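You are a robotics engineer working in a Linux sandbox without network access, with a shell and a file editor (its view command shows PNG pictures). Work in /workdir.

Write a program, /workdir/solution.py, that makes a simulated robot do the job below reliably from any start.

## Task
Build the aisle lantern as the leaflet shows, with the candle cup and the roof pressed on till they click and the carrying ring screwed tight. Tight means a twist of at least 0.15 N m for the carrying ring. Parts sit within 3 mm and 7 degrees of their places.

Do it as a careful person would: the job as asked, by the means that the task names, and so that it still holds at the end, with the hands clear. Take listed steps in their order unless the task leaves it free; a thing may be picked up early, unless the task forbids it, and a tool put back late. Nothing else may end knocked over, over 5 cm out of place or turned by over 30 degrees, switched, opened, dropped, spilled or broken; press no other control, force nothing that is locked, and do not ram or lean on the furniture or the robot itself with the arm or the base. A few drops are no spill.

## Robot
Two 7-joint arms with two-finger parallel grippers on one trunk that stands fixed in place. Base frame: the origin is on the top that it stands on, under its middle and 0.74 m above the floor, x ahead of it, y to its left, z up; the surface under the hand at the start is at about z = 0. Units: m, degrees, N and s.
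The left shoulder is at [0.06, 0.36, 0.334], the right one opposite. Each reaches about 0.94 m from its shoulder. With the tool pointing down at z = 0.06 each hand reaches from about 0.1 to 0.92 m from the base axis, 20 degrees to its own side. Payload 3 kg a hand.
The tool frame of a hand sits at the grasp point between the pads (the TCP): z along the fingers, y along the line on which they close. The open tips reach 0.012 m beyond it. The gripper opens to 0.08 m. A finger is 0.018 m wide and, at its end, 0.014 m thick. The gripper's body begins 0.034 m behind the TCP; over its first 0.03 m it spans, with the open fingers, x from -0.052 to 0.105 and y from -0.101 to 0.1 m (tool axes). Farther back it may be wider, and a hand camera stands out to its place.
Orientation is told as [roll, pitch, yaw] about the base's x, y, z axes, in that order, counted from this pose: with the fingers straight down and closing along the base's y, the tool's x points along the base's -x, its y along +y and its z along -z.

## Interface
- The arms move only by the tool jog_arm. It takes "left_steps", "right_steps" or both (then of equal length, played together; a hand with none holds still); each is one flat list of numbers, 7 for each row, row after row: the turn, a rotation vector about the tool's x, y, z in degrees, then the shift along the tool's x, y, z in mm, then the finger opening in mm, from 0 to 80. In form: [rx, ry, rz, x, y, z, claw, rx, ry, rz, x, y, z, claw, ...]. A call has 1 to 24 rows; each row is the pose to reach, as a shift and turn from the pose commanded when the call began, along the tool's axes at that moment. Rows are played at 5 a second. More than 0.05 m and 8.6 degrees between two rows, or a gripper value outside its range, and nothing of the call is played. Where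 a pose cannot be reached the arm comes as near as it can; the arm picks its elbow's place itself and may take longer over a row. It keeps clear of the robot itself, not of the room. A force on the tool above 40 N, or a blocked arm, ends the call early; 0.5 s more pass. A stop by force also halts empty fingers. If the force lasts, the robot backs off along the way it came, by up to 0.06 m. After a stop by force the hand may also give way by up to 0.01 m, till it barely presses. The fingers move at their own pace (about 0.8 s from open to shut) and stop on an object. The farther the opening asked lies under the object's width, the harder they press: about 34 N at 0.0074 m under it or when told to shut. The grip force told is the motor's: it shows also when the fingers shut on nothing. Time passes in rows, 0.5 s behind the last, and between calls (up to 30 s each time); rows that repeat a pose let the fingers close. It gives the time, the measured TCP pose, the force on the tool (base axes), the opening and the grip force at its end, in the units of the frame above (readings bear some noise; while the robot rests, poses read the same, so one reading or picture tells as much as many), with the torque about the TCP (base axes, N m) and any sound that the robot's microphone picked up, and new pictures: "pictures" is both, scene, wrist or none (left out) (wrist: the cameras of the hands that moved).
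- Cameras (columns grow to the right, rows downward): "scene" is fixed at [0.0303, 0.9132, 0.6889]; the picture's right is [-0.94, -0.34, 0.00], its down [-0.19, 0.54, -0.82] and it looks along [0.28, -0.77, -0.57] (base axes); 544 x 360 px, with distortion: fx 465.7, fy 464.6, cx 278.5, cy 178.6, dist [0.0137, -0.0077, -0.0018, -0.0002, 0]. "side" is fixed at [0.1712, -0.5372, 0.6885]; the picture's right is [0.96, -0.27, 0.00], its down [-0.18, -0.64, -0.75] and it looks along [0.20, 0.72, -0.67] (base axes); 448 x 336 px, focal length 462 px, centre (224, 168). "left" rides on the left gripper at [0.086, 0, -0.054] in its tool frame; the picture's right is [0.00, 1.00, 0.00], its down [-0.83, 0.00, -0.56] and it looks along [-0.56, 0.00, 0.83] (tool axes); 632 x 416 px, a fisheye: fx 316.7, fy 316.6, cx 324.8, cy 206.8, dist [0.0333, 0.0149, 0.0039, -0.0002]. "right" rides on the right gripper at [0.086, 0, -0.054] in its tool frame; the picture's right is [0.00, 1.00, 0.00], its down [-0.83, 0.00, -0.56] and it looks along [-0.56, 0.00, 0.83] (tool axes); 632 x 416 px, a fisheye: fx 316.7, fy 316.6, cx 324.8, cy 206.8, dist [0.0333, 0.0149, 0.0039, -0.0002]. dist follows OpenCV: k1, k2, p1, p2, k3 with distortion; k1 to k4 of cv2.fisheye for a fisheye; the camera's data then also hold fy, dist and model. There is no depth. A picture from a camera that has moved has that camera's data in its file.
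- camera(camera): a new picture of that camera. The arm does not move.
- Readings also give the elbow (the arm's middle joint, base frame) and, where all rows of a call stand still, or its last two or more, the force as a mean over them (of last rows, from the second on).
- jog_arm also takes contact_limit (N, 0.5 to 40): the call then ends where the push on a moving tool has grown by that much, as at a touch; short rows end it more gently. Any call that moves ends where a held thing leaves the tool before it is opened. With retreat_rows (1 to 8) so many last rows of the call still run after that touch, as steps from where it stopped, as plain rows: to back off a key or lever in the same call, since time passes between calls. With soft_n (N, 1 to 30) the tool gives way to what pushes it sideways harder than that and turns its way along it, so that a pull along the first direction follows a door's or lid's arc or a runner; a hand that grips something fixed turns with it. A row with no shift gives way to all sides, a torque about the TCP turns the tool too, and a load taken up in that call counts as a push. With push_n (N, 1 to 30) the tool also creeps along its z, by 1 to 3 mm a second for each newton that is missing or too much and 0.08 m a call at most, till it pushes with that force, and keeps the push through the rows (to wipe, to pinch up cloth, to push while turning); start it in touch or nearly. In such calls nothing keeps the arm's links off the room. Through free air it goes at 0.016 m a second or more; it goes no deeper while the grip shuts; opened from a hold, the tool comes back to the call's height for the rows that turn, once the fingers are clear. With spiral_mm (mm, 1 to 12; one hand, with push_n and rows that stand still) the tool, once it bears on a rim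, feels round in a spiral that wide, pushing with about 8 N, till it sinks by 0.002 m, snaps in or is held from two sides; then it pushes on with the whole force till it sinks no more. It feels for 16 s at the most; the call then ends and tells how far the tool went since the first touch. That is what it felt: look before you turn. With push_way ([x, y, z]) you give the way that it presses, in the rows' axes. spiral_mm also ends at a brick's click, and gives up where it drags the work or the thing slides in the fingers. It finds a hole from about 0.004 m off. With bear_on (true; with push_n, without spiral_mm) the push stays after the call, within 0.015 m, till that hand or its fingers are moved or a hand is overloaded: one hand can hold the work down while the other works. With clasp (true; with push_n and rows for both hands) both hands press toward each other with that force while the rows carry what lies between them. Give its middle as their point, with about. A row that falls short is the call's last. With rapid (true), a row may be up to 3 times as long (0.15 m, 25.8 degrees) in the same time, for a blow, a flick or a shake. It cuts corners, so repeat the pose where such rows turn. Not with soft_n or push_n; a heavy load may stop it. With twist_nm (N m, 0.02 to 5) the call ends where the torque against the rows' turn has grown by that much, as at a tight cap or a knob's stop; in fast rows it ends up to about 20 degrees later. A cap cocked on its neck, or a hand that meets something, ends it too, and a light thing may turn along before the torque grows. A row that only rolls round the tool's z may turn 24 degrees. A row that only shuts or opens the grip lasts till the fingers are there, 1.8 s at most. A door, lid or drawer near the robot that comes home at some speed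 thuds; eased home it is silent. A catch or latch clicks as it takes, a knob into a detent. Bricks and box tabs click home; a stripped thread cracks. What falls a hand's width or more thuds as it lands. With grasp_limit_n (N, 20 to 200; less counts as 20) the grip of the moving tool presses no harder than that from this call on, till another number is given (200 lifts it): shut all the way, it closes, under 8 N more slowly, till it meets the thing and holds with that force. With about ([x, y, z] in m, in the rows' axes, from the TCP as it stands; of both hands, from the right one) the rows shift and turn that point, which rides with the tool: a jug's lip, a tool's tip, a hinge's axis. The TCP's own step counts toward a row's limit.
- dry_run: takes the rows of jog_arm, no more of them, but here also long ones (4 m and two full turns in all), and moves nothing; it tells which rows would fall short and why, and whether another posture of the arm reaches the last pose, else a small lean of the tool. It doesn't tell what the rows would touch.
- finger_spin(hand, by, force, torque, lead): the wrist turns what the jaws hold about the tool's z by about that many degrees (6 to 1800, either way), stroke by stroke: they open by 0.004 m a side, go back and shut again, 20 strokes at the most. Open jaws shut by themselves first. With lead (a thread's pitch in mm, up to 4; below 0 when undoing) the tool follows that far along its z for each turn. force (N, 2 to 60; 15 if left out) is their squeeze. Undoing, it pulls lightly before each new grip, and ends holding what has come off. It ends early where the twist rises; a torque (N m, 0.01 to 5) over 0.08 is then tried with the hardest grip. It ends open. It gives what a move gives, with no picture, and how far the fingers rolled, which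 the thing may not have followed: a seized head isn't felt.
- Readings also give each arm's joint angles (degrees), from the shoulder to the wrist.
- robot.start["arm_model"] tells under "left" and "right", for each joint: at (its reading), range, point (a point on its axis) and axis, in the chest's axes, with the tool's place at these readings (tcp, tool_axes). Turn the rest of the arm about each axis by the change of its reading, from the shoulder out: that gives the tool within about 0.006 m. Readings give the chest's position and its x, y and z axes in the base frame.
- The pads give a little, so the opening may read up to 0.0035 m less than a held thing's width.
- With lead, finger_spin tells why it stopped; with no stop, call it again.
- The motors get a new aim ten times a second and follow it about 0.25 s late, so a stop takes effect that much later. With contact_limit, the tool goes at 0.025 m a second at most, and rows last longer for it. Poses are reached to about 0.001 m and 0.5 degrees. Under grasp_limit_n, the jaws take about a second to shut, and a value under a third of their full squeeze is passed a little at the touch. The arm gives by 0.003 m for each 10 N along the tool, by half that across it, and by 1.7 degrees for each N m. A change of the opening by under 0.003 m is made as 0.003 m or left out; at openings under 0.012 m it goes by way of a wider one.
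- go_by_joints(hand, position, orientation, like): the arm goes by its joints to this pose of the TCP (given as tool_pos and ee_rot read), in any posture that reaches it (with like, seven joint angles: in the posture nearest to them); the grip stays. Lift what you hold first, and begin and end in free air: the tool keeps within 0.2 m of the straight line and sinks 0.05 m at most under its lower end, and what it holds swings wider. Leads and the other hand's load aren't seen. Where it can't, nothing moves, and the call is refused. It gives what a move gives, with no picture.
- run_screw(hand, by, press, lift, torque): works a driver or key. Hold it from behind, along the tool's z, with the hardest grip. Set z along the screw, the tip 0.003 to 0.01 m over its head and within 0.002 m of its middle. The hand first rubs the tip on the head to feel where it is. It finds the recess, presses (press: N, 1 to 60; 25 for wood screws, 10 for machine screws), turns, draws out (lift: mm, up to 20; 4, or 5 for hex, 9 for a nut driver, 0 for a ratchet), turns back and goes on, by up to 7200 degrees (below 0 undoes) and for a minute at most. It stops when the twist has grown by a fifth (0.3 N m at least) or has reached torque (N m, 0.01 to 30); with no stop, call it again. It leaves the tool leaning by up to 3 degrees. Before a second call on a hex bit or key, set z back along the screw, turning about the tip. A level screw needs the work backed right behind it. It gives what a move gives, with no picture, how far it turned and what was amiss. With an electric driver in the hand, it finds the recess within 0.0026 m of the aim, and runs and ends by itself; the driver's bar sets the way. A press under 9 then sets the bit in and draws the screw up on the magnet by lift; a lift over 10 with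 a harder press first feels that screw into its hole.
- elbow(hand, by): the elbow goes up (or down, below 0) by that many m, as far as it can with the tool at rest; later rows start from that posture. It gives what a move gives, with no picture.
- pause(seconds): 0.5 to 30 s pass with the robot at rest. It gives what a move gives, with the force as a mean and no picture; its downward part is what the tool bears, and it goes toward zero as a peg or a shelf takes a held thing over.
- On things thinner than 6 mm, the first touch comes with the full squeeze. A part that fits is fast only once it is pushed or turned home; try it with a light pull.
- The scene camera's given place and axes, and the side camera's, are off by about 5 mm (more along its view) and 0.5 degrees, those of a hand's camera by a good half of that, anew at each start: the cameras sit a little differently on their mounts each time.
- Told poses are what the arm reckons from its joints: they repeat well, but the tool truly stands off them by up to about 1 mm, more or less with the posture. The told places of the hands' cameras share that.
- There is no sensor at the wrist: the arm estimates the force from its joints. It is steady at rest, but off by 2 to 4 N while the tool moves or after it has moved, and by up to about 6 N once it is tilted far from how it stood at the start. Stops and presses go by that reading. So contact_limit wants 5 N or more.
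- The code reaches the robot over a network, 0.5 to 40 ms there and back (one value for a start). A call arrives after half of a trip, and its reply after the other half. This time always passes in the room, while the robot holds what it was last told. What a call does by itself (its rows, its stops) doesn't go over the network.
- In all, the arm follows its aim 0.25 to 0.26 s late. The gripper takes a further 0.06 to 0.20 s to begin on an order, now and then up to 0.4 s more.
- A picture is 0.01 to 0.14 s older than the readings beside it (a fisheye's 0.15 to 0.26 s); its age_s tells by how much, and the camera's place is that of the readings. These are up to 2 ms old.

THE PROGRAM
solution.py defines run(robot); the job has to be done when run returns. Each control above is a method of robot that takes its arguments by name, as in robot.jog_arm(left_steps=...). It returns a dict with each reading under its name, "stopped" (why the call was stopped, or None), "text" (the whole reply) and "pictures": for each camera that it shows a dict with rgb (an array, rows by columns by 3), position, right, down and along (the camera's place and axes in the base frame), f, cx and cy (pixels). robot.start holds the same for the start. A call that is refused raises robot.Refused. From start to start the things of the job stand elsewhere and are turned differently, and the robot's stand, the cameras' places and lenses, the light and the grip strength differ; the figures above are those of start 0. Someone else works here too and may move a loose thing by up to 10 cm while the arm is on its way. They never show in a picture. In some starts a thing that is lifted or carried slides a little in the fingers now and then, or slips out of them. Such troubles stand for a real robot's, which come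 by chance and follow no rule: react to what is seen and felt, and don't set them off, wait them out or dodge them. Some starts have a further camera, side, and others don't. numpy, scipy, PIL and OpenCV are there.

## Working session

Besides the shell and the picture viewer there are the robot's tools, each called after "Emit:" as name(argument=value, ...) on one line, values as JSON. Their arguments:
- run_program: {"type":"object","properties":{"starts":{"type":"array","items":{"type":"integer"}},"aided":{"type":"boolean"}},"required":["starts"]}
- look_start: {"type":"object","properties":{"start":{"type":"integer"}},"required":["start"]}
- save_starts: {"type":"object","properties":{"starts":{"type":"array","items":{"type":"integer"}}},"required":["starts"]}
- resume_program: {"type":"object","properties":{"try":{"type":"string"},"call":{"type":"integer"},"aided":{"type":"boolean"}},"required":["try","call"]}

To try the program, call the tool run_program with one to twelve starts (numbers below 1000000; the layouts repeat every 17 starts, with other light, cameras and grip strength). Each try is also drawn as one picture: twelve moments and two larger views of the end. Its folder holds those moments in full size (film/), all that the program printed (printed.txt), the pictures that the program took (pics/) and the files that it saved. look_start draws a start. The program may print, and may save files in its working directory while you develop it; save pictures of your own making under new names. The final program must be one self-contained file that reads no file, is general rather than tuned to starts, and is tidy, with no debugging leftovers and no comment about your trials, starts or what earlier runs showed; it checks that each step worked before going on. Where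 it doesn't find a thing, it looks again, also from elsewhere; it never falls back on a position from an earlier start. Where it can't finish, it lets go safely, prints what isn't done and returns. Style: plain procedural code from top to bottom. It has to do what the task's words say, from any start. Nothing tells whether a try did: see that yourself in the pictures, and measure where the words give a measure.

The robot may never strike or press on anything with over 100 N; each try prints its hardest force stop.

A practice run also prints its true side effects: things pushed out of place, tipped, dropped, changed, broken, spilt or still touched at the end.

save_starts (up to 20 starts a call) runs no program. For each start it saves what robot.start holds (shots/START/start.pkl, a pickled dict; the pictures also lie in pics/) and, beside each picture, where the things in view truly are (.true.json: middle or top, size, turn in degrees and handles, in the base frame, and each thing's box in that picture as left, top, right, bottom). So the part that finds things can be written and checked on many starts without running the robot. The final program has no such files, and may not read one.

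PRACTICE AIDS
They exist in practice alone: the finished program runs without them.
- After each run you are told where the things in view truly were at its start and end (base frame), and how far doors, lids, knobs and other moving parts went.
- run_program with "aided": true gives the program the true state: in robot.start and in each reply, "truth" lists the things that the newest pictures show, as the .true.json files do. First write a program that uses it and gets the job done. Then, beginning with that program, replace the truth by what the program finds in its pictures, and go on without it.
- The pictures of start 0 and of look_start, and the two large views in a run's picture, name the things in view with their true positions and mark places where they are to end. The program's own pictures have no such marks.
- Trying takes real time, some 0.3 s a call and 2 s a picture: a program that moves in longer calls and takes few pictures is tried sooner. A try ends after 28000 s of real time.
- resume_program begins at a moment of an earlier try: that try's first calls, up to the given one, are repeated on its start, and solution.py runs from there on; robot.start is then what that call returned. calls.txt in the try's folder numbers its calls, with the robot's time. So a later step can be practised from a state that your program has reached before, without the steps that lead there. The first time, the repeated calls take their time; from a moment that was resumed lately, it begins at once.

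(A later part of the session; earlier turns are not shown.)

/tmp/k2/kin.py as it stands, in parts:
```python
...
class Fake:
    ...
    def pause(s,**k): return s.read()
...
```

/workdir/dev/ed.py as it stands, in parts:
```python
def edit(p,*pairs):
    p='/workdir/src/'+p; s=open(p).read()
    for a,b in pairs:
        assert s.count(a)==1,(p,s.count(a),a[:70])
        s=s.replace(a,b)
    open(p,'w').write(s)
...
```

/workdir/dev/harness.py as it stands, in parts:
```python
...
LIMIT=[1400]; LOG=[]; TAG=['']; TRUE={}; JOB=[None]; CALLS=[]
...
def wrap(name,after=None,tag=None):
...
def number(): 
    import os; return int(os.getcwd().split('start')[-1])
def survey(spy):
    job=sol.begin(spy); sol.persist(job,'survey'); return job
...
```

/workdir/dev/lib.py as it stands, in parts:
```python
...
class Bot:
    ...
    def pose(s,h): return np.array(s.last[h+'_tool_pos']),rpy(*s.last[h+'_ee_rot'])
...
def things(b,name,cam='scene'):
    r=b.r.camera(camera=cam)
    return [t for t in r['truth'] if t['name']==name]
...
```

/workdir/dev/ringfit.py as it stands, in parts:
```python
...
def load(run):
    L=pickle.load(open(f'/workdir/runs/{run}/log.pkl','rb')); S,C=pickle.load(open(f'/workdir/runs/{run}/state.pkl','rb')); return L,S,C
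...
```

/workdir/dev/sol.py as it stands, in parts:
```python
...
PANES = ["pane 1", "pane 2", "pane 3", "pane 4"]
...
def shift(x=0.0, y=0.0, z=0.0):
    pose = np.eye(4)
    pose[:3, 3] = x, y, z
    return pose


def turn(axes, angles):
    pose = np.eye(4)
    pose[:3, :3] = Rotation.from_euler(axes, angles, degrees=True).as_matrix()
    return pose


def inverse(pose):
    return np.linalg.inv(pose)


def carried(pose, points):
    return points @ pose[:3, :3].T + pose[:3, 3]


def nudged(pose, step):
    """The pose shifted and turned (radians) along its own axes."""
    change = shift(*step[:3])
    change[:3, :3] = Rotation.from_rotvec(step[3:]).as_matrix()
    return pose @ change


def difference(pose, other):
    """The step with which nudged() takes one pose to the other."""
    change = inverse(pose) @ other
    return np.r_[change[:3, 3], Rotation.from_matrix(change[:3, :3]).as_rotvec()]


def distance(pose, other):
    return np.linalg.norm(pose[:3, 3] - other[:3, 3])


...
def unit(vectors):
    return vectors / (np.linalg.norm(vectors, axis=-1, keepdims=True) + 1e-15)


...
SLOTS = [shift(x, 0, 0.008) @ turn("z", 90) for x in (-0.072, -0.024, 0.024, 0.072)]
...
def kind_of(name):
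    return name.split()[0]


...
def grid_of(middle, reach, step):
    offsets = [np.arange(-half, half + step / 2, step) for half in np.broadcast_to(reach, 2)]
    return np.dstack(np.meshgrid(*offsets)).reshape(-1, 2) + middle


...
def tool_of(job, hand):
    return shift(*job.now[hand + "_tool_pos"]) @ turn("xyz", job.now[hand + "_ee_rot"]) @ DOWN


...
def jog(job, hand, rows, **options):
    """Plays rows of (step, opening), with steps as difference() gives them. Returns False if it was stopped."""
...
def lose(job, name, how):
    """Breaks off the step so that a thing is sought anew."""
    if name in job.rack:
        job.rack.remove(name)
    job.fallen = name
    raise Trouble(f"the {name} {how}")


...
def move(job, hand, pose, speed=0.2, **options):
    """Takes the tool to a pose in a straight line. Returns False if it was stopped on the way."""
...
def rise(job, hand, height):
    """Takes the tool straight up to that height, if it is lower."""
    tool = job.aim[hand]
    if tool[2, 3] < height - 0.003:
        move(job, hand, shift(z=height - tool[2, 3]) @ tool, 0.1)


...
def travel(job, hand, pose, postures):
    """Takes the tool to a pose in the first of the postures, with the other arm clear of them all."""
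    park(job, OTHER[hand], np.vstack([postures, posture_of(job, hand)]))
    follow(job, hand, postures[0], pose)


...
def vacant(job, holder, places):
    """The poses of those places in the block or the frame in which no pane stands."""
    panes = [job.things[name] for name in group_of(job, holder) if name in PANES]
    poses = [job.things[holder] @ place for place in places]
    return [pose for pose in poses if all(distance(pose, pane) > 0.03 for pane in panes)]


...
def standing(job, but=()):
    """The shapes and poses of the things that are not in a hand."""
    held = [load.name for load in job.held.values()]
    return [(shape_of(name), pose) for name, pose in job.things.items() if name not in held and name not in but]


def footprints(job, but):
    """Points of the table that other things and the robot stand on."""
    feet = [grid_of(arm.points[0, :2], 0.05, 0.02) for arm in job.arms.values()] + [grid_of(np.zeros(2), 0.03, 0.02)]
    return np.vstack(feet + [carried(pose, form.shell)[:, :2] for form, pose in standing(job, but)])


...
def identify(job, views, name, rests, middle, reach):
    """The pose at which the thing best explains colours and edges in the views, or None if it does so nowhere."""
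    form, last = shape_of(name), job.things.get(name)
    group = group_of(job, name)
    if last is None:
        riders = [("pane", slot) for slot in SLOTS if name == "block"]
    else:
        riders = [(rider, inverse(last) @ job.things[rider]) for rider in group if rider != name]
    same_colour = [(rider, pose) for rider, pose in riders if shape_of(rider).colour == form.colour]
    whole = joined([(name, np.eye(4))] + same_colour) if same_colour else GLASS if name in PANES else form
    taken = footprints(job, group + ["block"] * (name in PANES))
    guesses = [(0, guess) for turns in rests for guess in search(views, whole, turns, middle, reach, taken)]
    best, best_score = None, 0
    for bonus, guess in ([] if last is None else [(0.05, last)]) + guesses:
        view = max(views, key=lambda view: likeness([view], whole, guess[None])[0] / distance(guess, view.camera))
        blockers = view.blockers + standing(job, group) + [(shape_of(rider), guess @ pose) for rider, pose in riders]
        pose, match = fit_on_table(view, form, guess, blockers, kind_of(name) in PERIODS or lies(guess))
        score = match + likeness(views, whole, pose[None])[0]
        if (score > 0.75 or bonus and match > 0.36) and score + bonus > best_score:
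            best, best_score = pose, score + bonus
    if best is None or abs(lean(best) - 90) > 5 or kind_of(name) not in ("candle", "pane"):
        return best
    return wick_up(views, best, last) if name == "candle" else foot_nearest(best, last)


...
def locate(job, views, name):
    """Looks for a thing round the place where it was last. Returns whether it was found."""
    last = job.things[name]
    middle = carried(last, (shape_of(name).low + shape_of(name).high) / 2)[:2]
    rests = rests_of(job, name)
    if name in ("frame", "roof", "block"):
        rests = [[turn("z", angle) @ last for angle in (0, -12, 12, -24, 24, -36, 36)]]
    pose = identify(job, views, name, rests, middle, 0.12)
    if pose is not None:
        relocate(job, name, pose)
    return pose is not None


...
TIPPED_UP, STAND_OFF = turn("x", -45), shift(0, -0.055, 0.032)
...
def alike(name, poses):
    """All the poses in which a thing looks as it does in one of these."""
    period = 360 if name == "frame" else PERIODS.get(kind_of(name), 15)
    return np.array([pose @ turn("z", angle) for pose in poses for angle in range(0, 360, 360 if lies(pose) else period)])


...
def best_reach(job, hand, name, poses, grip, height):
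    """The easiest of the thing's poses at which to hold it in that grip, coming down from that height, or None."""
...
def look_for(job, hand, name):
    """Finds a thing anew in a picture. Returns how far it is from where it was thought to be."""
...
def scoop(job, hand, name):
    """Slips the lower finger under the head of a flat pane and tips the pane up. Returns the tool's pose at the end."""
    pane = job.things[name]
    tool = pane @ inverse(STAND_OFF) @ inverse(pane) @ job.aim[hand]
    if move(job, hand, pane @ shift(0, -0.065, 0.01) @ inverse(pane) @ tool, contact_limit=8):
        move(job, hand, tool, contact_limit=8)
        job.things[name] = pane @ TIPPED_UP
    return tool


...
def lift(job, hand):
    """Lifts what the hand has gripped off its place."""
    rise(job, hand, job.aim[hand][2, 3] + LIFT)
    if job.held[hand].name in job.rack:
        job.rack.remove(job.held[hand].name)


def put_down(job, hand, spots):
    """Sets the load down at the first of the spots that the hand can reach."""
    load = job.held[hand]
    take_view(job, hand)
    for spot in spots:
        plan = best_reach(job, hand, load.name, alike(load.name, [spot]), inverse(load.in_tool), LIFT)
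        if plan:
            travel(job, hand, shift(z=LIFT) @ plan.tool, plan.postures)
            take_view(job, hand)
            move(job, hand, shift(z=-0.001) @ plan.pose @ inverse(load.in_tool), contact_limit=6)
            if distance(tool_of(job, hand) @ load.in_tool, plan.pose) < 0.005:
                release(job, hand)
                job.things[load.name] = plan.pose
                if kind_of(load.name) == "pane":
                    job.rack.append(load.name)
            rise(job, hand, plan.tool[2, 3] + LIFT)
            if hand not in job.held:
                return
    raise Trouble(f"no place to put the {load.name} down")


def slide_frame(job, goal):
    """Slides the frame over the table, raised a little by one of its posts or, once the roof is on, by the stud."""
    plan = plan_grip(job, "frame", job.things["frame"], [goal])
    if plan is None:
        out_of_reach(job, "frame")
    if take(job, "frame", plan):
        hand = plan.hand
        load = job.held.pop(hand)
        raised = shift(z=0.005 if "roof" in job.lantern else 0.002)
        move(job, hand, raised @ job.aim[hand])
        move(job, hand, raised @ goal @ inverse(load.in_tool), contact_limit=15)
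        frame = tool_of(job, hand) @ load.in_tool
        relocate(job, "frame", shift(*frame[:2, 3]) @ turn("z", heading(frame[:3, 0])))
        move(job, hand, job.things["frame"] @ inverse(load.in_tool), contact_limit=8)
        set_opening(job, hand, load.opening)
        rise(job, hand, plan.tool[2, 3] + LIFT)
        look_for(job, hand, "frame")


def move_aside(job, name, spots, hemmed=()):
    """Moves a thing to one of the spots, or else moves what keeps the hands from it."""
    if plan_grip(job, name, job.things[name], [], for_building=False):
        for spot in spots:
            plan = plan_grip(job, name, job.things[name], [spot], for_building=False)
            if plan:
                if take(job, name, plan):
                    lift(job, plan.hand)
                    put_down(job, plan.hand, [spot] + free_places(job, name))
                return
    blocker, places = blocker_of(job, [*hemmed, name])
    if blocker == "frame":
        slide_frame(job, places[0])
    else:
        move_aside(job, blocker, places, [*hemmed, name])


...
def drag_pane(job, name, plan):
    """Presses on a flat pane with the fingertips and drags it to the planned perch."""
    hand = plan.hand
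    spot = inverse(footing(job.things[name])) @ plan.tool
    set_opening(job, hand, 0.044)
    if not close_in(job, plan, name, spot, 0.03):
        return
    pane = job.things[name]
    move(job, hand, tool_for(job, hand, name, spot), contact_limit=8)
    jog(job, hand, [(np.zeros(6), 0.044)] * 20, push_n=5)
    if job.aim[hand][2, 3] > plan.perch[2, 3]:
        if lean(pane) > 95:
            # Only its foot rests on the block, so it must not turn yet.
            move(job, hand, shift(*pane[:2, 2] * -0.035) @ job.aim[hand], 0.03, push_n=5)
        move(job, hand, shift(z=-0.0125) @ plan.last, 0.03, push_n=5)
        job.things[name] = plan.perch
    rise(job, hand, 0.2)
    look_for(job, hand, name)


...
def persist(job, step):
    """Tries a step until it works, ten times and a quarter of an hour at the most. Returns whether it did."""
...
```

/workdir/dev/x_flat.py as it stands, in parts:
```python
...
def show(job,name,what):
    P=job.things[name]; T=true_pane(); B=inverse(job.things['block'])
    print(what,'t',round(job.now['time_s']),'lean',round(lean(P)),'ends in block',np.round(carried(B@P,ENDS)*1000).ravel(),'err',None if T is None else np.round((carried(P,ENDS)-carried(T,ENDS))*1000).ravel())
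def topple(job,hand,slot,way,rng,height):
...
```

```bash
cd /workdir/dev; cat harness.py x_flat.py stub.py build.py ed.py; cat kin.sh
```

```text
import pickle,time,sys,traceback,functools,numpy as np
import sol, truth
LIMIT=[1400]; LOG=[]; TAG=['']; TRUE={}; JOB=[None]; CALLS=[]
class Spy:
    def __init__(s,r,verbose=False):
        s._r=r; s.start=r.start; s.Refused=r.Refused; s.last=r.start; s.v=verbose; s.truth=[]; s.n=0
    def __getattr__(s,n):
        f=getattr(s._r,n)
        def call(**k):
            if s.last['time_s']>LIMIT[0]: raise RuntimeError('dev time limit')
            try: r=f(**k)
            except s.Refused: print('  [refused]',n,k.get('hand'),np.round(k.get('like',[])),np.round(k.get('position',[]),2),'from',np.round(s.last.get(str(k.get('hand'))+'_joint angles',[]))); raise
            s.n+=1
            if 'left_tool_pos' in r: s.last=r
            CALLS.append((TAG[0],n,k,{a:b for a,b in r.items() if a!='pictures'}))
            for c,p in (r.get('pictures') or {}).items():
                LOG.append((TAG[0],c,{**s.last,**r,'pictures':{c:p}}))
                s.truth=r.get('truth') or []
                TRUE.clear(); TRUE.update(truth.true_things(s.truth))
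            if n=='go_by_joints' and 'like' in k:
                d=np.array(r[k['hand']+'_joint angles'])-k['like']
                if np.abs(d).max()>10: print('  [posture off]',k['hand'],np.round(k['like']),np.round(d))
            if n in('jog_arm','go_by_joints','pause'):
                ex=[l[:150] for l in r['text'].split('\n') if l.startswith('heard') or 'out of reach' in l]
                if r.get('stopped') and 'as much as was asked' not in r['stopped']: ex.append(r['stopped'][:90])
                if ex and s.v: print(f'  [{s.n} t{r["time_s"]:.0f} {TAG[0]}]',ex)
            return r
        return call
def err(name,pose):
    c=[v for k,v in TRUE.items() if sol.kind_of(k)==sol.kind_of(name)]
    if not c: return ''
    t=min(c,key=lambda v:sol.distance(v,pose)); per=sol.PERIODS.get(sol.kind_of(name),0)
    if name=='ring': per=0
    d=(pose[:3,3]-t[:3,3])*1000; a=(sol.heading(pose[:3,0])-sol.heading(t[:3,0])+per/2)%per-per/2 if per else 0
    return f'err({d[0]:.1f},{d[1]:.1f},{d[2]:.1f};{a:.0f})'
def wrap(name,after=None,tag=None):
    f=getattr(sol,name)
    @functools.wraps(f)
    def g(*a,**k):
        old=TAG[0]
        if tag: TAG[0]=tag(*a,**k)
        try: r=f(*a,**k)
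        finally: TAG[0]=old
        if after: after(r,*a,**k)
        return r
    setattr(sol,name,g)
STATE={}
def snap():
    j=JOB[0]
    if j is not None: STATE[len(LOG)-1]=pickle.loads(pickle.dumps({k:v for k,v in vars(j).items() if k not in('robot','now','arms')}))
def instrument():
    def begun(r,*a): JOB[0]=r
    wrap('begin',begun)
    wrap('take_view',lambda r,*a:snap())
    def looked(r,job,hand,name,*a):
        an=sol.anchor_of(job,name); t=f'  #{len(LOG)-1} look {hand[0]} {an} moved {r*1000:.1f} {err(an,job.things[an])}'
        if hand in job.held:
            l=job.held[hand]; t+=f' | {l.name} {err(l.name,sol.tool_of(job,hand)@l.in_tool)}'
        print(t)
    wrap('look_for',looked)
    def took(r,job,name,plan): print(f'take {name} {plan.hand} cost {plan.cost:.1f} lean {180-sol.lean(plan.tool):.0f} ->',r,job.now[plan.hand+'_grip_width'],'t',job.now['time_s'])
    wrap('take',took,lambda job,name,plan:'take '+name)
    wrap('insert',None,lambda job,hand,*a:'ins '+job.held[hand].name)
    wrap('install',None,lambda job,name:name)
    wrap('right_pane',lambda r,*a:print('righted'),lambda job,name:'right '+name)
    wrap('put_down',lambda r,*a:print('put down'),lambda job,hand,*a:'put '+job.held[hand].name)
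    wrap('hand_over',lambda r,*a:print('handed over'),lambda *a:'hand over'); wrap('screw_down',None,lambda *a:'screw')
    wrap('lower',lambda r,job,hand,seat:print(' lower',r,round(sol.height_of_load(job,hand)-seat[2,3],4),job.clicked))
    wrap('push',lambda r,job,hand,f:print(' pushed',f,job.clicked,job.now[hand+'_ft_force']))
    wrap('let_go_of_ring',lambda r,job,hand:print(' stroke',round(job.screwed),round(r,2)))
    wrap('sight_ring',lambda r,job,taker,ring:print(' ring seen',np.round(sol.difference(ring,r),3)))
    wrap('slide_frame',lambda r,*a:print('slid frame'))
    wrap('find_again',lambda r,job,name:print('found again',name),lambda job,name:'find '+name)
def save(): pickle.dump(LOG,open('log.pkl','wb')); pickle.dump((STATE,CALLS),open('state.pkl','wb'))
def main(robot,fn=None):
    out=sys.stdout; sys.stdout=open('trace.txt','w',buffering=1)
    instrument(); t0=time.time(); spy=Spy(robot,True)
    try: (fn or sol.run)(spy)
    except Exception: traceback.print_exc(file=sys.stdout)
    print('END calls',spy.n,'pics',len(LOG),'sim',spy.last['time_s'],'real',round(time.time()-t0),'cpu',round(time.process_time()))
    save(); sys.stdout=out
def number(): 
    import os; return int(os.getcwd().split('start')[-1])
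def survey(spy):
    job=sol.begin(spy); sol.persist(job,'survey'); return job
def drop(job,hand,rows,tilt=0,aside=np.zeros(3),roll=0):
    """lift at the usual pace and let go in the given row"""
    load=job.held.pop(hand); T=job.aim[hand]
    R=[(sol.difference(T,sol.shift(*aside*(i>=2))@sol.shift(z=0.0175*min(i,8))@T@sol.turn('yx',(-tilt*min(i,8)/8,roll*min(i,8)/8))),0 if i<rows else min(0.08,load.width+0.005)) for i in range(1,11)]
    sol.jog(job,hand,R); job.things[load.name]=T@load.in_tool; job.now=job.robot.pause(seconds=2)
    sol.lose(job,load.name,'was dropped on purpose')
def true_state(name):
    out={}
    for l in LOG[-4:]:
        for t in l[2].get('truth') or []:
            if truth.NAMES.get(t['name'])==sol.kind_of(name) and (t['tilt']>5 or name not in sol.PANES): out[str(t['centre'])]=(t['centre'],t['yaw'],t['tilt'])
    return list(out.values())
def tumble(spy,steps=('frame','cup','candle','pane 1','pane 2')):
    job=survey(spy); rng=np.random.default_rng(number()); lift=sol.lift; count={}
    def bad_lift(job,hand):
        name=job.held[hand].name; n=count.get(name,0)
        tipped=sol.lean(job.things[name])>10
        if tipped: count[name]=9
        if n>=3 or tipped or name not in steps: return lift(job,hand)
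        count[name]=n+1
        if name in sol.PANES:
            nb=min((p for p in job.rack[1:] if p!=name),key=lambda p:sol.distance(job.things[p],job.things[name]))
            drop(job,hand,int(rng.integers(4,7)),aside=-sol.unit(job.things[nb][:3,3]-job.things[name][:3,3])*0.0008*(n+1))
        else: drop(job,hand,int(rng.integers(6,8)),50+5*n)
    sol.lift=bad_lift
    wrap('find_fallen',lambda r,job,name:print('FOUND',name,'lean',round(sol.lean(job.things[name])),'at',np.round(sol.carried(job.things[name],(sol.shape_of(name).low+sol.shape_of(name).high)/2),3),'head',round(sol.heading(job.things[name][:3,2])),true_state(name)))
    for step in steps:
        n=0
        def once(job,step,f=sol.do_step):
            f(job,step)
        if not sol.persist(job,step): print('GAVE UP',step,true_state(step)); break
import harness,sol,truth,numpy as np
from harness import LOG
from sol import shift,turn,unit,nudged,inverse,difference,carried,heading,lean,PANES,SLOTS
def true_pane():
    for l in LOG[::-1][:4]:
        for t in l[2].get('truth') or []:
            if t['name']=='lantern pane' and t['tilt']>40: return shift(*t['centre'])@turn('z',t['yaw'])@turn('x',t['tilt'])@shift(z=-0.0615)
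ENDS=np.array([(0,0,0),(0,0,0.123)])
def show(job,name,what):
    P=job.things[name]; T=true_pane(); B=inverse(job.things['block'])
    print(what,'t',round(job.now['time_s']),'lean',round(lean(P)),'ends in block',np.round(carried(B@P,ENDS)*1000).ravel(),'err',None if T is None else np.round((carried(P,ENDS)-carried(T,ENDS))*1000).ravel())
def topple(job,hand,slot,way,rng,height):
    name=job.held[hand].name
    plan=sol.best_reach(job,hand,name,sol.alike(name,[shift(z=height)@shift(*way*0.005)@slot]),inverse(job.held[hand].in_tool),0.14)
    sol.travel(job,hand,shift(z=0.14)@plan.tool,plan.postures); sol.move(job,hand,plan.tool)
    c=shift(*plan.pose[:3,3]); tilt=nudged(np.eye(4),np.r_[0,0,0,np.cross([0,0,1],way)*np.radians(rng.uniform(2,7))])
    sol.move(job,hand,c@tilt@inverse(c)@plan.tool)
    job.held.pop(hand); job.things[name]=plan.pose
    T=job.aim[hand]; sol.jog(job,hand,[(difference(T,shift(z=0.0175*i)@T),0.012) for i in (0,0,1,2,3,4,5,6)]); job.now=job.robot.pause(seconds=2)
    sol.lose(job,name,'was dropped on purpose')
def exp(spy):
    harness.LIMIT[0]=1200
    job=harness.survey(spy); n=harness.number(); rng=np.random.default_rng(n); sol.persist(job,'frame')
    harness.wrap('find_fallen',lambda r,job,name:show(job,name,'FOUND'))
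    harness.wrap('drag_pane',lambda r,job,name,plan:show(job,name,'DRAGGED'),lambda *a:'drag')
    harness.wrap('scoop',lambda r,job,hand,name:print('scooped',job.now[hand+'_ft_force']))
    insert=sol.insert; count=[0]; first=PANES[n%4]
    def bad_insert(job,hand):
        name=job.held[hand].name
        if name==first and count[0]<2:
            count[0]+=1; B=job.things['block']; others=[p for p in job.rack[1:]]; free=sol.vacant(job,'block',SLOTS)
            if others:
                mid=np.mean([job.things[p][:3,3] for p in others],axis=0); slot=min(free,key=lambda s:np.linalg.norm(s[:3,3]-mid)); way=unit((slot[:3,3]-mid)*[1,1,0])
            else:
                slot=free[rng.choice([0,3])]; way=unit((slot-B)[:3,3]*[1,1,0])*rng.choice([1,1,-1])
            T=true_pane()
            if T is not None: print(' in hand err',np.round(difference(sol.tool_of(job,hand)@job.held[hand].in_tool,T)*[1e3,1e3,1e3,57,57,57],1))
            topple(job,hand,slot,way,rng,rng.uniform(0.025,0.03))
        return insert(job,hand)
    sol.insert=bad_insert
    for step in PANES+['roof']:
        if not sol.persist(job,step): print('GAVE UP',step); return
    F=job.things['frame']; others=np.vstack([carried(p,f.shell)[:,:2] for f,p in sol.standing(job,job.lantern)])
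    steps=[np.r_[np.cos(a),np.sin(a)]*0.07 for a in np.arange(0,6.28,0.3)]
    d=max(steps,key=lambda d:min(0.13,np.linalg.norm(others-F[:2,3]-d,axis=1).min())-0.1*np.linalg.norm(F[:2,3]+d-(0.4,0.05)))
    print('slide',d); sol.slide_frame(job,shift(*d)@F); print('slid to',np.round(difference(shift(*d)@F,job.things['frame']),3),job.popped,job.clicked)
import sys
sys.path.insert(0,'/workdir/dev')
import harness
def run(robot): harness.main(robot)
import glob,sys
src=''.join(open(f).read() for f in sorted(glob.glob('/workdir/src/p[0-9]*.py')))
open('/workdir/dev/sol.py','w').write(src)
if len(sys.argv)>1 and sys.argv[1]=='final': open('/workdir/solution.py','w').write(src)
print(len(src.splitlines()),'lines')
def edit(p,*pairs):
    p='/workdir/src/'+p; s=open(p).read()
    for a,b in pairs:
        assert s.count(a)==1,(p,s.count(a),a[:70])
        s=s.replace(a,b)
    open(p,'w').write(s)
def cut(p,start,end,new):
    p='/workdir/src/'+p; s=open(p).read(); i=s.index(start); j=s.index(end,i) if end else len(s)
    open(p,'w').write(s[:i]+new+s[j:])
#!/bin/bash
cd /workdir/dev; export OMP_NUM_THREADS=1
python3 kin.py "list($1)[0::2]" > /tmp/a.txt 2>&1 & python3 kin.py "list($1)[1::2]" > /tmp/b.txt 2>&1; wait; cat /tmp/a.txt /tmp/b.txt | sort -n -s
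```

```bash
cd /workdir/dev; cat kin.py glide.py; ls ../runs | tail -30
```

```text
"""Kinematic dry run of the job's logic with perfect sight."""
import sys,time,pickle,traceback,numpy as np
import sol, truth
from sol import *
lay=pickle.load(open('/workdir/dev/layouts.pkl','rb'))
class Refused(Exception): pass
class Fake:
    Refused=Refused
    def __init__(s,st):
        s.start=st; s.arms={h:read_arm(st,h) for h in HANDS}; s.q={h:np.array(st[h+'_joint angles'],float) for h in HANDS}; s.w={h:0.08 for h in HANDS}
        for a in s.arms.values(): a.high[3]+=4
        s.n=0
    def read(s,stopped=None):
        r={'stopped':stopped,'text':'','time_s':0}; s.n+=1
        for h in HANDS:
            T=tool_poses(s.arms[h],s.q[h][None])[0]
            r.update({h+'_tool_pos':T[:3,3].tolist(),h+'_ee_rot':Rotation.from_matrix((T@DOWN)[:3,:3]).as_euler('xyz',degrees=True).tolist(),h+'_joint angles':s.q[h].tolist(),h+'_grip_width':s.w[h],h+'_ft_force':[0,0,0],h+'_ft_torque':[0,0,0]})
        return r
    def go_by_joints(s,hand,position,orientation,like):
        s.q[hand]=solve(s.arms[hand],(shift(*position)@turn('xyz',orientation)@DOWN)[None],np.array([like]))[0][0]; return s.read()
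    def jog_arm(s,left_steps=None,right_steps=None,**o):
        for h,st in(('left',left_steps),('right',right_steps)):
            if st:
                rows=np.reshape(st,(-1,7)); T=tool_poses(s.arms[h],s.q[h][None])[0]
                for r in rows[np.unique(np.r_[np.arange(0,len(rows),4),len(rows)-1])]:
                    s.q[h]=solve(s.arms[h],nudged(T,np.r_[r[3:6]/1000,np.radians(r[:3])])[None],s.q[h][None])[0][0]
                s.w[h]=max(rows[-1,6]/1000,0.003)
        return s.read()
    def pause(s,**k): return s.read()
OUT=[]; DO=sol.do_step
def d(p): return f"{p.hand[0]}{p.cost:.1f}/{np.degrees(np.arcsin(p.tool[2,0])):.0f}"
def patch():
    sol.take_view=lambda job,hand:SimpleNamespace(blockers=[]); sol.look_for=lambda *a:0; sol.take_note=lambda job:None
    sol.fit=lambda view,form,pose,*a:(pose,1.0-difference(a[0],pose)[5]**2); sol.press_home=lambda *a:None; sol.screw_down=lambda job:sol.reach_loop(job); sol.print=lambda *a:OUT.append('| '+' '.join(map(str,a))) if ':' in str(a[0]) else None
    def grasp(job,hand,name,in_tool,widths,fb=True):
        width=0.0265 if name=='ring' and widths[1]>0.02 else (widths[0]+widths[1])/2
        job.held[hand]=SimpleNamespace(name=name,in_tool=in_tool,width=width,opening=job.opening[hand],for_building=fb); set_opening(job,hand,width); return True
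    sol.grasp=grasp
    take=sol.take
    def t(job,name,plan):
        r=take(job,name,plan); OUT.append(f'{name[:2]}:{d(plan)}'+('' if r else '!')); return r
    sol.take=t
    put=sol.put_down
    def p(job,hand,spots): put(job,hand,spots); OUT.append('>')
    sol.put_down=p
def things_of(s,seed=None):
    things={**{k:v for k,v in truth.layout(s).items() if k=='leaflet'},**{k:v.copy() for k,v in lay[s].items()}}
    if seed:
        rng=np.random.default_rng(seed)
        for name in rng.permutation(['frame','cup','candle','roof','hood','ring'])[:3]:
            for _ in range(100):
                a=rng.uniform(0,2*np.pi); c=shift(*things[name][:2,3]); P=shift(*rng.uniform(0.04,0.1)*np.array([np.cos(a),np.sin(a)]))@c@turn('z',rng.uniform(-180,180))@inverse(c)@things[name]
                pts=carried(P,shape_of(name).shell)[:,:2]
                oth=np.vstack([carried(v,shape_of(k).shell)[:,:2] for k,v in things.items() if k!=name])
                if cKDTree(oth).query(pts)[0].min()>0.025 and cdist(pts,[(0,0),(0.06,0.36),(0.06,-0.36)]).min(axis=0).__gt__([0.1,0.14,0.14]).all() and P[0,3]>0.08 and P[1,3]>-0.36: things[name]=P; break
    return things
def go(s,seed=None,lying=None):
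    st=pickle.load(open(f'/workdir/shots/{s}/start.pkl','rb')); robot=Fake(st); OUT.clear()
    def survey(job):
        job.things=things_of(s,seed); job.rack+=PANES
        job.things.update({pane: job.things["block"] @ slot for pane, slot in zip(PANES, SLOTS)})
        job.table=np.array([[1,0,-0.75],[-1,0,-0.1],[0,1,-0.7],[0,-1,-0.45]]) if s==5 else job.table
        if lying:
            rng=np.random.default_rng(s)
            for name in('candle','cup'):
                for _ in range(100):
                    P=shift(*job.things[name][:2,3]+rng.normal(size=2)*0.02)@turn('z',rng.uniform(0,360))@shift(z=0.018)@turn('y',TIPPED[name][0])
                    if cKDTree(footprints(job,[name])).query(carried(P,shape_of(name).shell)[:,:2])[0].min()>0.008: job.things[name]=P; break
        go.job=job
    sol.first_survey=survey
    t0=time.time()
    def once(job,step): sol.do_step(job,step); return True
    sol.persist=once
    if lying: sol.PANES=[]; sol.do_step=lambda job,step,f=DO: f(job,step) if step in('survey','frame') else install(job,step) if step in('cup','candle') else None
    try: sol.run(robot)
    except Exception as e: OUT.append('FAIL '+(str(e) if isinstance(e,Trouble) else traceback.format_exc()[-500:]))
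    print(s,seed or '',' '.join(OUT),f'({time.time()-t0:.0f}s)',flush=True)
if __name__=='__main__':
    patch()
    for s in eval(sys.argv[1]): go(*s) if isinstance(s,tuple) else go(s)
"""kinematic test: a thing is shifted just as its step begins"""
import kin,sol,sys,copy,os
from kin import *
patch()
STEPS=["frame","cup","candle",*PANES,"roof","hood","ring"]
def snaps(s):
    f=f'/tmp/snap{s}.pkl'
    if os.path.exists(f): return pickle.load(open(f,'rb'))
    out={}
    def ds(job,step):
        out[step]=copy.deepcopy(job); DO(job,step)
    sol.do_step=ds; go(s); sol.do_step=DO; pickle.dump(out,open(f,'wb')); return out
PERSIST=sol.persist
def trial(s,name,k,S):
    job=copy.deepcopy(S[name]); rng=np.random.default_rng([s,k,len(name)]); a=(k+rng.uniform())*np.pi/3
    P=shift(*rng.uniform(0.06,0.1)*np.array([np.cos(a),np.sin(a)]))@job.things[name]
    oth=cKDTree(np.vstack([carried(v,shape_of(n).shell)[:,:2] for n,v in job.things.items() if n!=name]))
    for t in np.linspace(0.3,1,5):
        pts=carried(job.things[name]*(1-t)+P*t,shape_of(name).shell)[:,:2]
        if oth.query(pts)[0].min()<0.012 or not (cdist(pts,[(0,0),(0.06,0.36),(0.06,-0.36)]).min(axis=0)>[0.08,0.1,0.1]).all() or P[0,3]<0 or P[1,3]<-0.47: return
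    job.things[name]=P; OUT.clear(); t0=time.time()
    try:
        ok=PERSIST(job,name) and (name!='frame' or all(PERSIST(job,n) for n in STEPS[1:]))
    except Exception: ok=False; OUT.append(traceback.format_exc()[-400:])
    print('OK  ' if ok else 'FAIL',(s,name,k),np.round(P[:2,3],3),' '.join(dict.fromkeys(OUT))[:300],f'({time.time()-t0:.0f}s)',flush=True)
    return job
if __name__=='__main__':
    for s,name,k in eval(sys.argv[1]): trial(s,name,k,snaps(s))
027_start83
027_start84
028_start85
028_start86
028_start87
028_start88
028_start89
028_start90
028_start91
028_start92
028_start93
028_start94
028_start97
028_start98
029_start0
029_start1
029_start13
029_start5
030_start0
030_start1
030_start13
030_start5
031_start0
031_start1
031_start10
031_start12
031_start13
031_start2
031_start3
031_start7
```

```bash
cd /workdir/runs; for s in 0 1 2 3 13; do echo "== $s"; grep -v "^  #" 031_start$s/trace.txt | cut -c1-190 | grep -v "^take pane . .* True\| lower True" | head -36; done
```

```text
== 0
take frame right cost -0.1 lean 0 -> True 0.014 t 75.8
slid frame
pane 1: the pane 1 was dropped on purpose
FOUND t 132 lean 106 ends in block [ -89.   -1.   35. -207.   -0.    2.] err [-0.  0. -0. -0. -0. -0.]
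DRAGGED t 291 lean 90 ends in block [  -9.    0.   33. -132.    0.   33.] err [ 0.  0. -1. -1.  0. -1.]
scooped [1.6, 0.8, -0.6]
 in hand err [ -1.9 -98.  -99.2  44.9   0.5   0. ]
pane 4: the pane 1 was dropped on purpose
FOUND t 354 lean 106 ends in block [ -90.   -0.   36. -208.    3.    2.] err [-1.  0.  1. -1.  0.  1.]
DRAGGED t 396 lean 90 ends in block [ -11.    0.   33. -134.   -0.   33.] err [-1. -0. -1. -1. -0. -1.]
scooped [1.1, 0.0, -3.8]
pane 4: no place to put the pane 1 down
pane 4: no place to put the pane 1 down
pane 4: no place to put the pane 1 down
pane 4: no place to put the pane 1 down
pane 4: no place to put the pane 1 down
pane 4: no place to put the pane 1 down
pane 4: no place to put the pane 1 down
pane 4: no place to put the pane 1 down
pane 4: no place to put the pane 1 down
GAVE UP pane 4
END calls 444 pics 91 sim 801.9 real 1287 cpu 72
== 1
pane 2: the pane 2 was dropped on purpose
FOUND t 163 lean 90 ends in block [ -31.   -0.   33. -154.   -0.   33.] err [ 0. -1. -1. -0. -1. -1.]
DRAGGED t 280 lean 90 ends in block [ -10.    0.   33. -133.    2.   33.] err [-1. -1. -1. -1. -1. -1.]
scooped [-0.6, 0.1, -2.4]
 in hand err [ -0.8 -98.2 -98.2  44.9   0.2   0.1]
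pane 4: the pane 2 was dropped on purpose
FOUND t 345 lean 106 ends in block [ -90.   -1.   35. -208.   -1.    2.] err [ 1. -0.  1.  1. -0.  1.]
DRAGGED t 388 lean 90 ends in block [ -10.   -1.   33. -133.    1.   33.] err [ 0. -1. -1. -1. -1. -1.]
scooped [-0.9, 0.4, -0.7]
 lower False 0.0056 False
 lower False 0.0053 False
 lower False 0.0053 False
 lower False 0.0053 False
 lower False 0.005 False
 lower False 0.0048 False
pane 4: the pane 2 does not go in
 lower False 0.0049 False
 lower False 0.0049 False
 lower False 0.0048 False
  [posture off] right [ 53.  -3.  -2. 129.  -3.  56. -43.] [-11.  -0.  11.   0.   1.  -0.  -1.]
 lower False 0.0045 False
  [posture off] right [ 54.  -3.  -2. 129.  -4.  56. -42.] [-13.   0.  13.  -0.   1.   0.  -0.]
 lower False 0.0046 False
  [posture off] right [ 53.  -3.  -2. 129.  -3.  56. -43.] [-15.  -0.  15.  -0.   1.  -0.  -0.]
 lower False 0.0046 False
pane 4: the pane 2 does not go in
  [posture off] right [ 54.  -2.  -2. 129.  -4.  57. -43.] [-17.  -0.  17.   0.   1.  -0.  -1.]
 lower False 0.0043 False
 lower False 0.0039 False
 lower False 0.0041 False
 lower False 0.0039 False
 lower False 0.0043 False
 lower False 0.004 False
pane 4: the pane 2 does not go in
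 lower False 0.0037 False
 lower False 0.0042 False
== 2
pane 3: the pane 3 was dropped on purpose
FOUND t 187 lean 90 ends in block [  10.   -0.   33. -113.    2.   33.] err [-1. -2. -1. -0. -2. -1.]
DRAGGED t 262 lean 90 ends in block [  -8.    0.   33. -131.   -1.   33.] err [-0.  0. -1.  0.  0. -1.]
take pane 3 right cost 0.8 lean 45 -> False 0.0757 t 279.9
pane 4: the hands cannot get at the pane 3
pane 4: the hands cannot get at the pane 3
pane 4: the hands cannot get at the pane 3
pane 4: the hands cannot get at the pane 3
pane 4: the hands cannot get at the pane 3
pane 4: the hands cannot get at the pane 3
pane 4: the hands cannot get at the pane 3
pane 4: the hands cannot get at the pane 3
pane 4: the hands cannot get at the pane 3
pane 4: the hands cannot get at the pane 3
GAVE UP pane 4
END calls 174 pics 35 sim 304.7 real 498 cpu 55
== 3
  [92 t163 pane 3] ['stopped in row 4 (left hand): the held thing left the tool; the commanded pose is now the ']
pane 3: the pane 3 slipped out of the fingers
FOUND t 194 lean 0 ends in block [ 24.  -0.   8.  24.  -0. 131.] err None
pane 4: the pane 4 was dropped on purpose
FOUND t 295 lean 106 ends in block [ 89.  -0.  36. 207.  -0.   2.] err [ -59. -102.    1.   59.  103.    1.]
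DRAGGED t 333 lean 90 ends in block [ 35. -24.  33.  91.  85.  33.] err [  57. -103.   -1.  -77.  104.   -1.]
DRAGGED t 338 lean 113 ends in block [ 90.  72.  50.  49. -33.   1.] err [  0.  -7.  16.   4.   8. -33.]
DRAGGED t 344 lean 90 ends in block [ 97.  78.  33.  41. -31.  33.] err [-1.  3. -1. -1.  2. -1.]
DRAGGED t 372 lean 90 ends in block [-48. -15.   2.  74. -28.   2.] err [ 21. -99. -32.  -7.  74. -32.]
pane 4: the hands cannot get at the pane 4
pane 4: the hands cannot get at the pane 4
pane 4: the hands cannot get at the pane 4
pane 4: the hands cannot get at the pane 4
pane 4: the hands cannot get at the pane 4
pane 4: the hands cannot get at the pane 4
pane 4: the hands cannot get at the pane 4
pane 4: the hands cannot get at the pane 4
pane 4: the hands cannot get at the pane 4
GAVE UP pane 4
END calls 223 pics 43 sim 398.6 real 614 cpu 67
== 13
take frame right cost -0.1 lean 0 -> True 0.0139 t 75.7
slid frame
pane 2: the pane 2 was dropped on purpose
FOUND t 170 lean 90 ends in block [ -29.   -1.   33. -152.   -0.   33.] err [ 0.  0. -1. -1. -0. -1.]
  [132 t232 pane 4] ['stopped in row 4 (right hand): the held thing left the tool; the commanded pose is now the']
pane 3: the pane 4 slipped out of the fingers
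FOUND t 252 lean 0 ends in block [ 72.   0.   8.  72.   0. 131.] err [-37.  95. -26. -81. 210.  97.]
DRAGGED t 320 lean 90 ends in block [  -7.   -1.   33. -130.   -2.   33.] err [-4.  8. -1. -3.  8. -1.]
take pane 2 right cost 0.7 lean 45 -> False 0.0756 t 338.5
pane 4: the hands cannot get at the pane 2
pane 4: the hands cannot get at the pane 2
pane 4: the hands cannot get at the pane 2
pane 4: the hands cannot get at the pane 2
pane 4: the hands cannot get at the pane 2
pane 4: the hands cannot get at the pane 2
pane 4: the hands cannot get at the pane 2
pane 4: the hands cannot get at the pane 2
pane 4: the hands cannot get at the pane 2
pane 4: the hands cannot get at the pane 2
GAVE UP pane 4
END calls 212 pics 43 sim 363.5 real 579 cpu 58
```

```bash
cd /workdir/dev; cat > /tmp/e.py <<'EOF'
from ed import *
edit('p5_world.py',
('''    taken = footprints(job, group + ["block"] * (name in PANES))
''','''    but = group + ["block"] * (name in PANES)
    taken = footprints(job, but)
'''),
('''blockers = view.blockers + standing(job, group) + [''','''blockers = view.blockers + standing(job, but) + ['''),
('''        rests = [[turn("z", angle) @ last for angle in (0, -12, 12, -24, 24, -36, 36)]]
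''','''        rests = [[turn("z", angle) @ last for angle in (0, -12, 12, -24, 24, -36, 36)]]
    elif name in PANES and len(views) == 1:
        rests = []  # One view cannot tell how a clear pane lies; it can only check the place.
'''))
edit('p7_hands.py',
('''        job.things[name] = pane @ TIPPED_UP
''','''        job.things[name] = pane @ TIPPED_UP @ shift(z=-0.0065)  # Its edge slides toward the fingertip as it rises.
'''),
('''            if distance(tool_of(job, hand) @ load.in_tool, plan.pose) < 0.005:
''','''            if distance(tool_of(job, hand) @ load.in_tool, plan.pose) < (0.01 if load.name in PANES else 0.005):
'''),
('''                if kind_of(load.name) == "pane":
                    job.rack''','''                if load.name in PANES:
                    job.rack'''),
('''        raised = shift(z=0.005 if "roof" in job.lantern else 0.002)
''','''        raised = shift(z=0.015 if "roof" in job.lantern else 0.002)
'''),
('''"""Slides the frame over the table, raised a little by one of its posts or, once the roof is on, by the stud."""''',
 '''"""Slides the frame over the table by one of its posts. Once the roof is on, it is carried low by the stud."""'''),
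('''    rise(job, hand, 0.2)
    look_for(job, hand, name)
''','''    lose(job, name, "has been dragged to where a finger can get under it")
'''),
('''                lift(job, plan.hand)
            return
        plan = plan and''','''                job.held[plan.hand].for_building = False
                lift(job, plan.hand)
            return
        plan = plan and'''))
EOF
python3 /tmp/e.py; python3 build.py; grep -n "def clear_hands" -A10 sol.py; cat t_flat3.py | head -40; cat calls.py
```

```text
2091 lines
2017:def clear_hands(job):
2018-    """Takes the hands up, with the fingers open unless they hold a loose part."""
2019-    for hand in HANDS:
2020-        if hand in job.held and job.held[hand].name in job.lantern:
2021-            release(job, hand)
2022-        if hand not in job.held:
2023-            set_opening(job, hand, max(job.opening[hand], 0.03))
2024-        rise(job, hand, 0.31)
2025-
2026-
2027-def do_step(job, step):
from t_flat import *
def dbg(run,i,name):
    job,views,L=views_at(run,[i]); last=job.things[name]; v=views[0]; ends=np.array([(0,0,0),(0,0,0.123)])
    def sc(g):
        P,m=fit_on_table(v,SHAPES['pane'],g,v.blockers+standing(job,[name])); s=colour_shares(views,GLASS,P[None],300,0.005).ravel()
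        print('  ',round(lean(P)),round(P[2,3],3),np.round((carried(P,ends)-carried(last,ends))[:,:2]*1000).ravel(),'match',round(m,2),'shares',s.round(2),len(seen_edges(v,SHAPES['pane'],P,v.blockers+standing(job,[name])))); return P
    print(run,i); P=sc(last); T=job.things[name]
    locate(job,views,name); Q=sc(job.things[name])
    return np.hstack([draw(v,[(SHAPES['pane'],p)],np.array([0,0,632,416]),0.8) for p in (P,Q)])
ims=[dbg(*a) for a in (('031_start2',34,'pane 3'),('031_start3',38,'pane 4'),('031_start3',42,'pane 4'),('031_start12',33,'pane 1'))]
cv2.imwrite('../view/s.png',np.vstack(ims))
import sys,pickle,numpy as np
S,C=pickle.load(open(f'/workdir/runs/{sys.argv[1]}/state.pkl','rb'))
a,b=int(sys.argv[2]),int(sys.argv[3]); full=len(sys.argv)>4
for i in range(a,min(b,len(C))+1):
    tag,n,k,r=C[i-1]
    if n in('camera',): continue
    h=k.get('hand') or ('left' if 'left_steps' in k else 'right' if 'right_steps' in k else None)
    if h is None: continue
    st=k.get(h+'_steps'); o={x:(np.round(y,2).tolist() if isinstance(y,list) else y) for x,y in k.items() if 'steps' not in x and x not in('hand','position','orientation','like')}
    print(i,tag,n[:3],h[0],f't{r["time_s"]:.1f}',(len(st)//7,np.round(st[-7:],1).tolist()) if st else '',o,r[h+'_tool_pos'],r[h+'_ee_rot'],'F',r[h+'_ft_force'],'T',r[h+'_ft_torque'],'w',r[h+'_grip_width'],[l[:60] for l in r['text'].split('\n') if l.startswith('heard')],(r['stopped'] or '')[:60])
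    if full: print(r['text'])Traceback (most recent call last):
  File "/tmp/e.py", line 1, in <module>
    from ed import *
ModuleNotFoundError: No module named 'ed'
```

```bash
cd /workdir/dev; PYTHONPATH=. python3 /tmp/e.py; python3 build.py; cat > x_flat2.py <<'EOF'
import harness,sol,truth,numpy as np
from x_flat import *
def onto_table(job,hand,rng):
    name=job.held[hand].name; B=job.things['block']
    places=sol.grid_of(B[:2,3],0.2,0.02); room=sol.cKDTree(sol.footprints(job,[name])).query(places)[0]
    room=np.minimum(room,np.min(-places@job.table[:,:2].T-job.table[:,2],axis=1))
    for i in np.argsort(-(np.minimum(room,0.09)-0.2*np.linalg.norm(places-B[:2,3],axis=1)))[:20]:
        a=rng.uniform(0,360); way=turn('z',a)[:3,1]; spot=shift(*places[i])@shift(*-way*0.06)@turn('z',a)@shift(z=0.004)
        plan=sol.best_reach(job,hand,name,sol.alike(name,[spot]),inverse(job.held[hand].in_tool),0.14)
        if plan: break
    sol.travel(job,hand,shift(z=0.14)@plan.tool,plan.postures); sol.move(job,hand,plan.tool)
    c=shift(*plan.pose[:3,3]); tilt=nudged(np.eye(4),np.r_[0,0,0,np.cross([0,0,1],way)*np.radians(8)])
    sol.move(job,hand,c@tilt@inverse(c)@plan.tool)
    job.held.pop(hand); job.things[name]=plan.pose
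    T=job.aim[hand]; sol.jog(job,hand,[(difference(T,shift(z=0.0175*i)@T),0.012) for i in (0,0,1,2,3,4,5,6)]); job.now=job.robot.pause(seconds=2)
    sol.lose(job,name,'was dropped on purpose')
def exp(spy):
    harness.LIMIT[0]=1000
    job=harness.survey(spy); n=harness.number(); rng=np.random.default_rng(n); sol.persist(job,'frame')
    harness.wrap('find_fallen',lambda r,job,name:show(job,name,'FOUND'))
    harness.wrap('drag_pane',None,lambda *a:'drag')
    harness.wrap('scoop',lambda r,job,hand,name:print('scooped',job.now[hand+'_ft_force']))
    insert=sol.insert; count=[0]; first=PANES[n%4]
    def bad_insert(job,hand):
        name=job.held[hand].name
        if name==first and count[0]<1:
            count[0]+=1; B=job.things['block']; others=[p for p in job.rack[1:]]; free=sol.vacant(job,'block',SLOTS)
            if n>=17: onto_table(job,hand,rng)
            if others:
                mid=np.mean([job.things[p][:3,3] for p in others],axis=0); slot=min(free,key=lambda s:np.linalg.norm(s[:3,3]-mid)); way=unit((slot[:3,3]-mid)*[1,1,0])
            else:
                slot=free[rng.choice([0,3])]; way=unit((slot-B)[:3,3]*[1,1,0])*rng.choice([1,1,-1])
            topple(job,hand,slot,way,rng,rng.uniform(0.025,0.03))
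        return insert(job,hand)
    sol.insert=bad_insert
    for step in PANES+['roof']*(n<3):
        if not sol.persist(job,step): print('GAVE UP',step); return
    if n>=3: return
    F=job.things['frame']; others=np.vstack([carried(p,f.shell)[:,:2] for f,p in sol.standing(job,job.lantern)])
    steps=[np.r_[np.cos(a),np.sin(a)]*0.07 for a in np.arange(0,6.28,0.3)]
    d=max(steps,key=lambda d:min(0.13,np.linalg.norm(others-F[:2,3]-d,axis=1).min())-0.1*np.linalg.norm(F[:2,3]+d-(0.4,0.05)))
    print('slide',d); sol.slide_frame(job,shift(*d)@F); print('slid to',np.round(difference(shift(*d)@F,job.things['frame']),3),job.popped,job.clicked)
EOF
cat ../solution.py; sed -i 's/x_flat/x_flat2/g' ../solution.py; python3 - <<'EOF'
import pickle,numpy as np
lay=pickle.load(open('/workdir/dev/layouts.pkl','rb'))
for s in range(17): print(s,np.round(lay[s]['block'][:2,3],2),round(np.degrees(np.arctan2(lay[s]['block'][1,0],lay[s]['block'][0,0]))),np.round(lay[s]['frame'][:2,3],2))
EOF
```

```text
2094 lines
import sys
sys.path.insert(0,'/workdir/dev')
import harness,x_flat
def run(robot): harness.main(robot,x_flat.exp)
0 [ 0.37 -0.05] -96 [0.18 0.19]
1 [ 0.39 -0.17] -85 [0.32 0.02]
2 [ 0.38 -0.09] -79 [0.27 0.11]
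3 [ 0.52 -0.23] -120 [ 0.24 -0.1 ]
4 [ 0.5  -0.15] -115 [0.25 0.08]
5 [ 0.41 -0.03] -77 [0.37 0.25]
6 [0.32 0.02] -92 [0.14 0.19]
7 [ 0.38 -0.08] -86 [0.41 0.17]
8 [ 0.45 -0.12] -92 [0.29 0.  ]
9 [ 0.28 -0.04] -63 [0.4 0.2]
10 [ 0.3  -0.02] -169 [0.14 0.12]
11 [ 0.44 -0.1 ] -92 [0.22 0.01]
12 [ 0.3  -0.06] -91 [0.33 0.13]
13 [ 0.37 -0.09] -69 [0.18 0.1 ]
14 [ 0.19 -0.03] -126 [0.35 0.17]
15 [0.39 0.03] -88 [0.23 0.11]
16 [ 0.25 -0.12] -151 [0.19 0.16]
```

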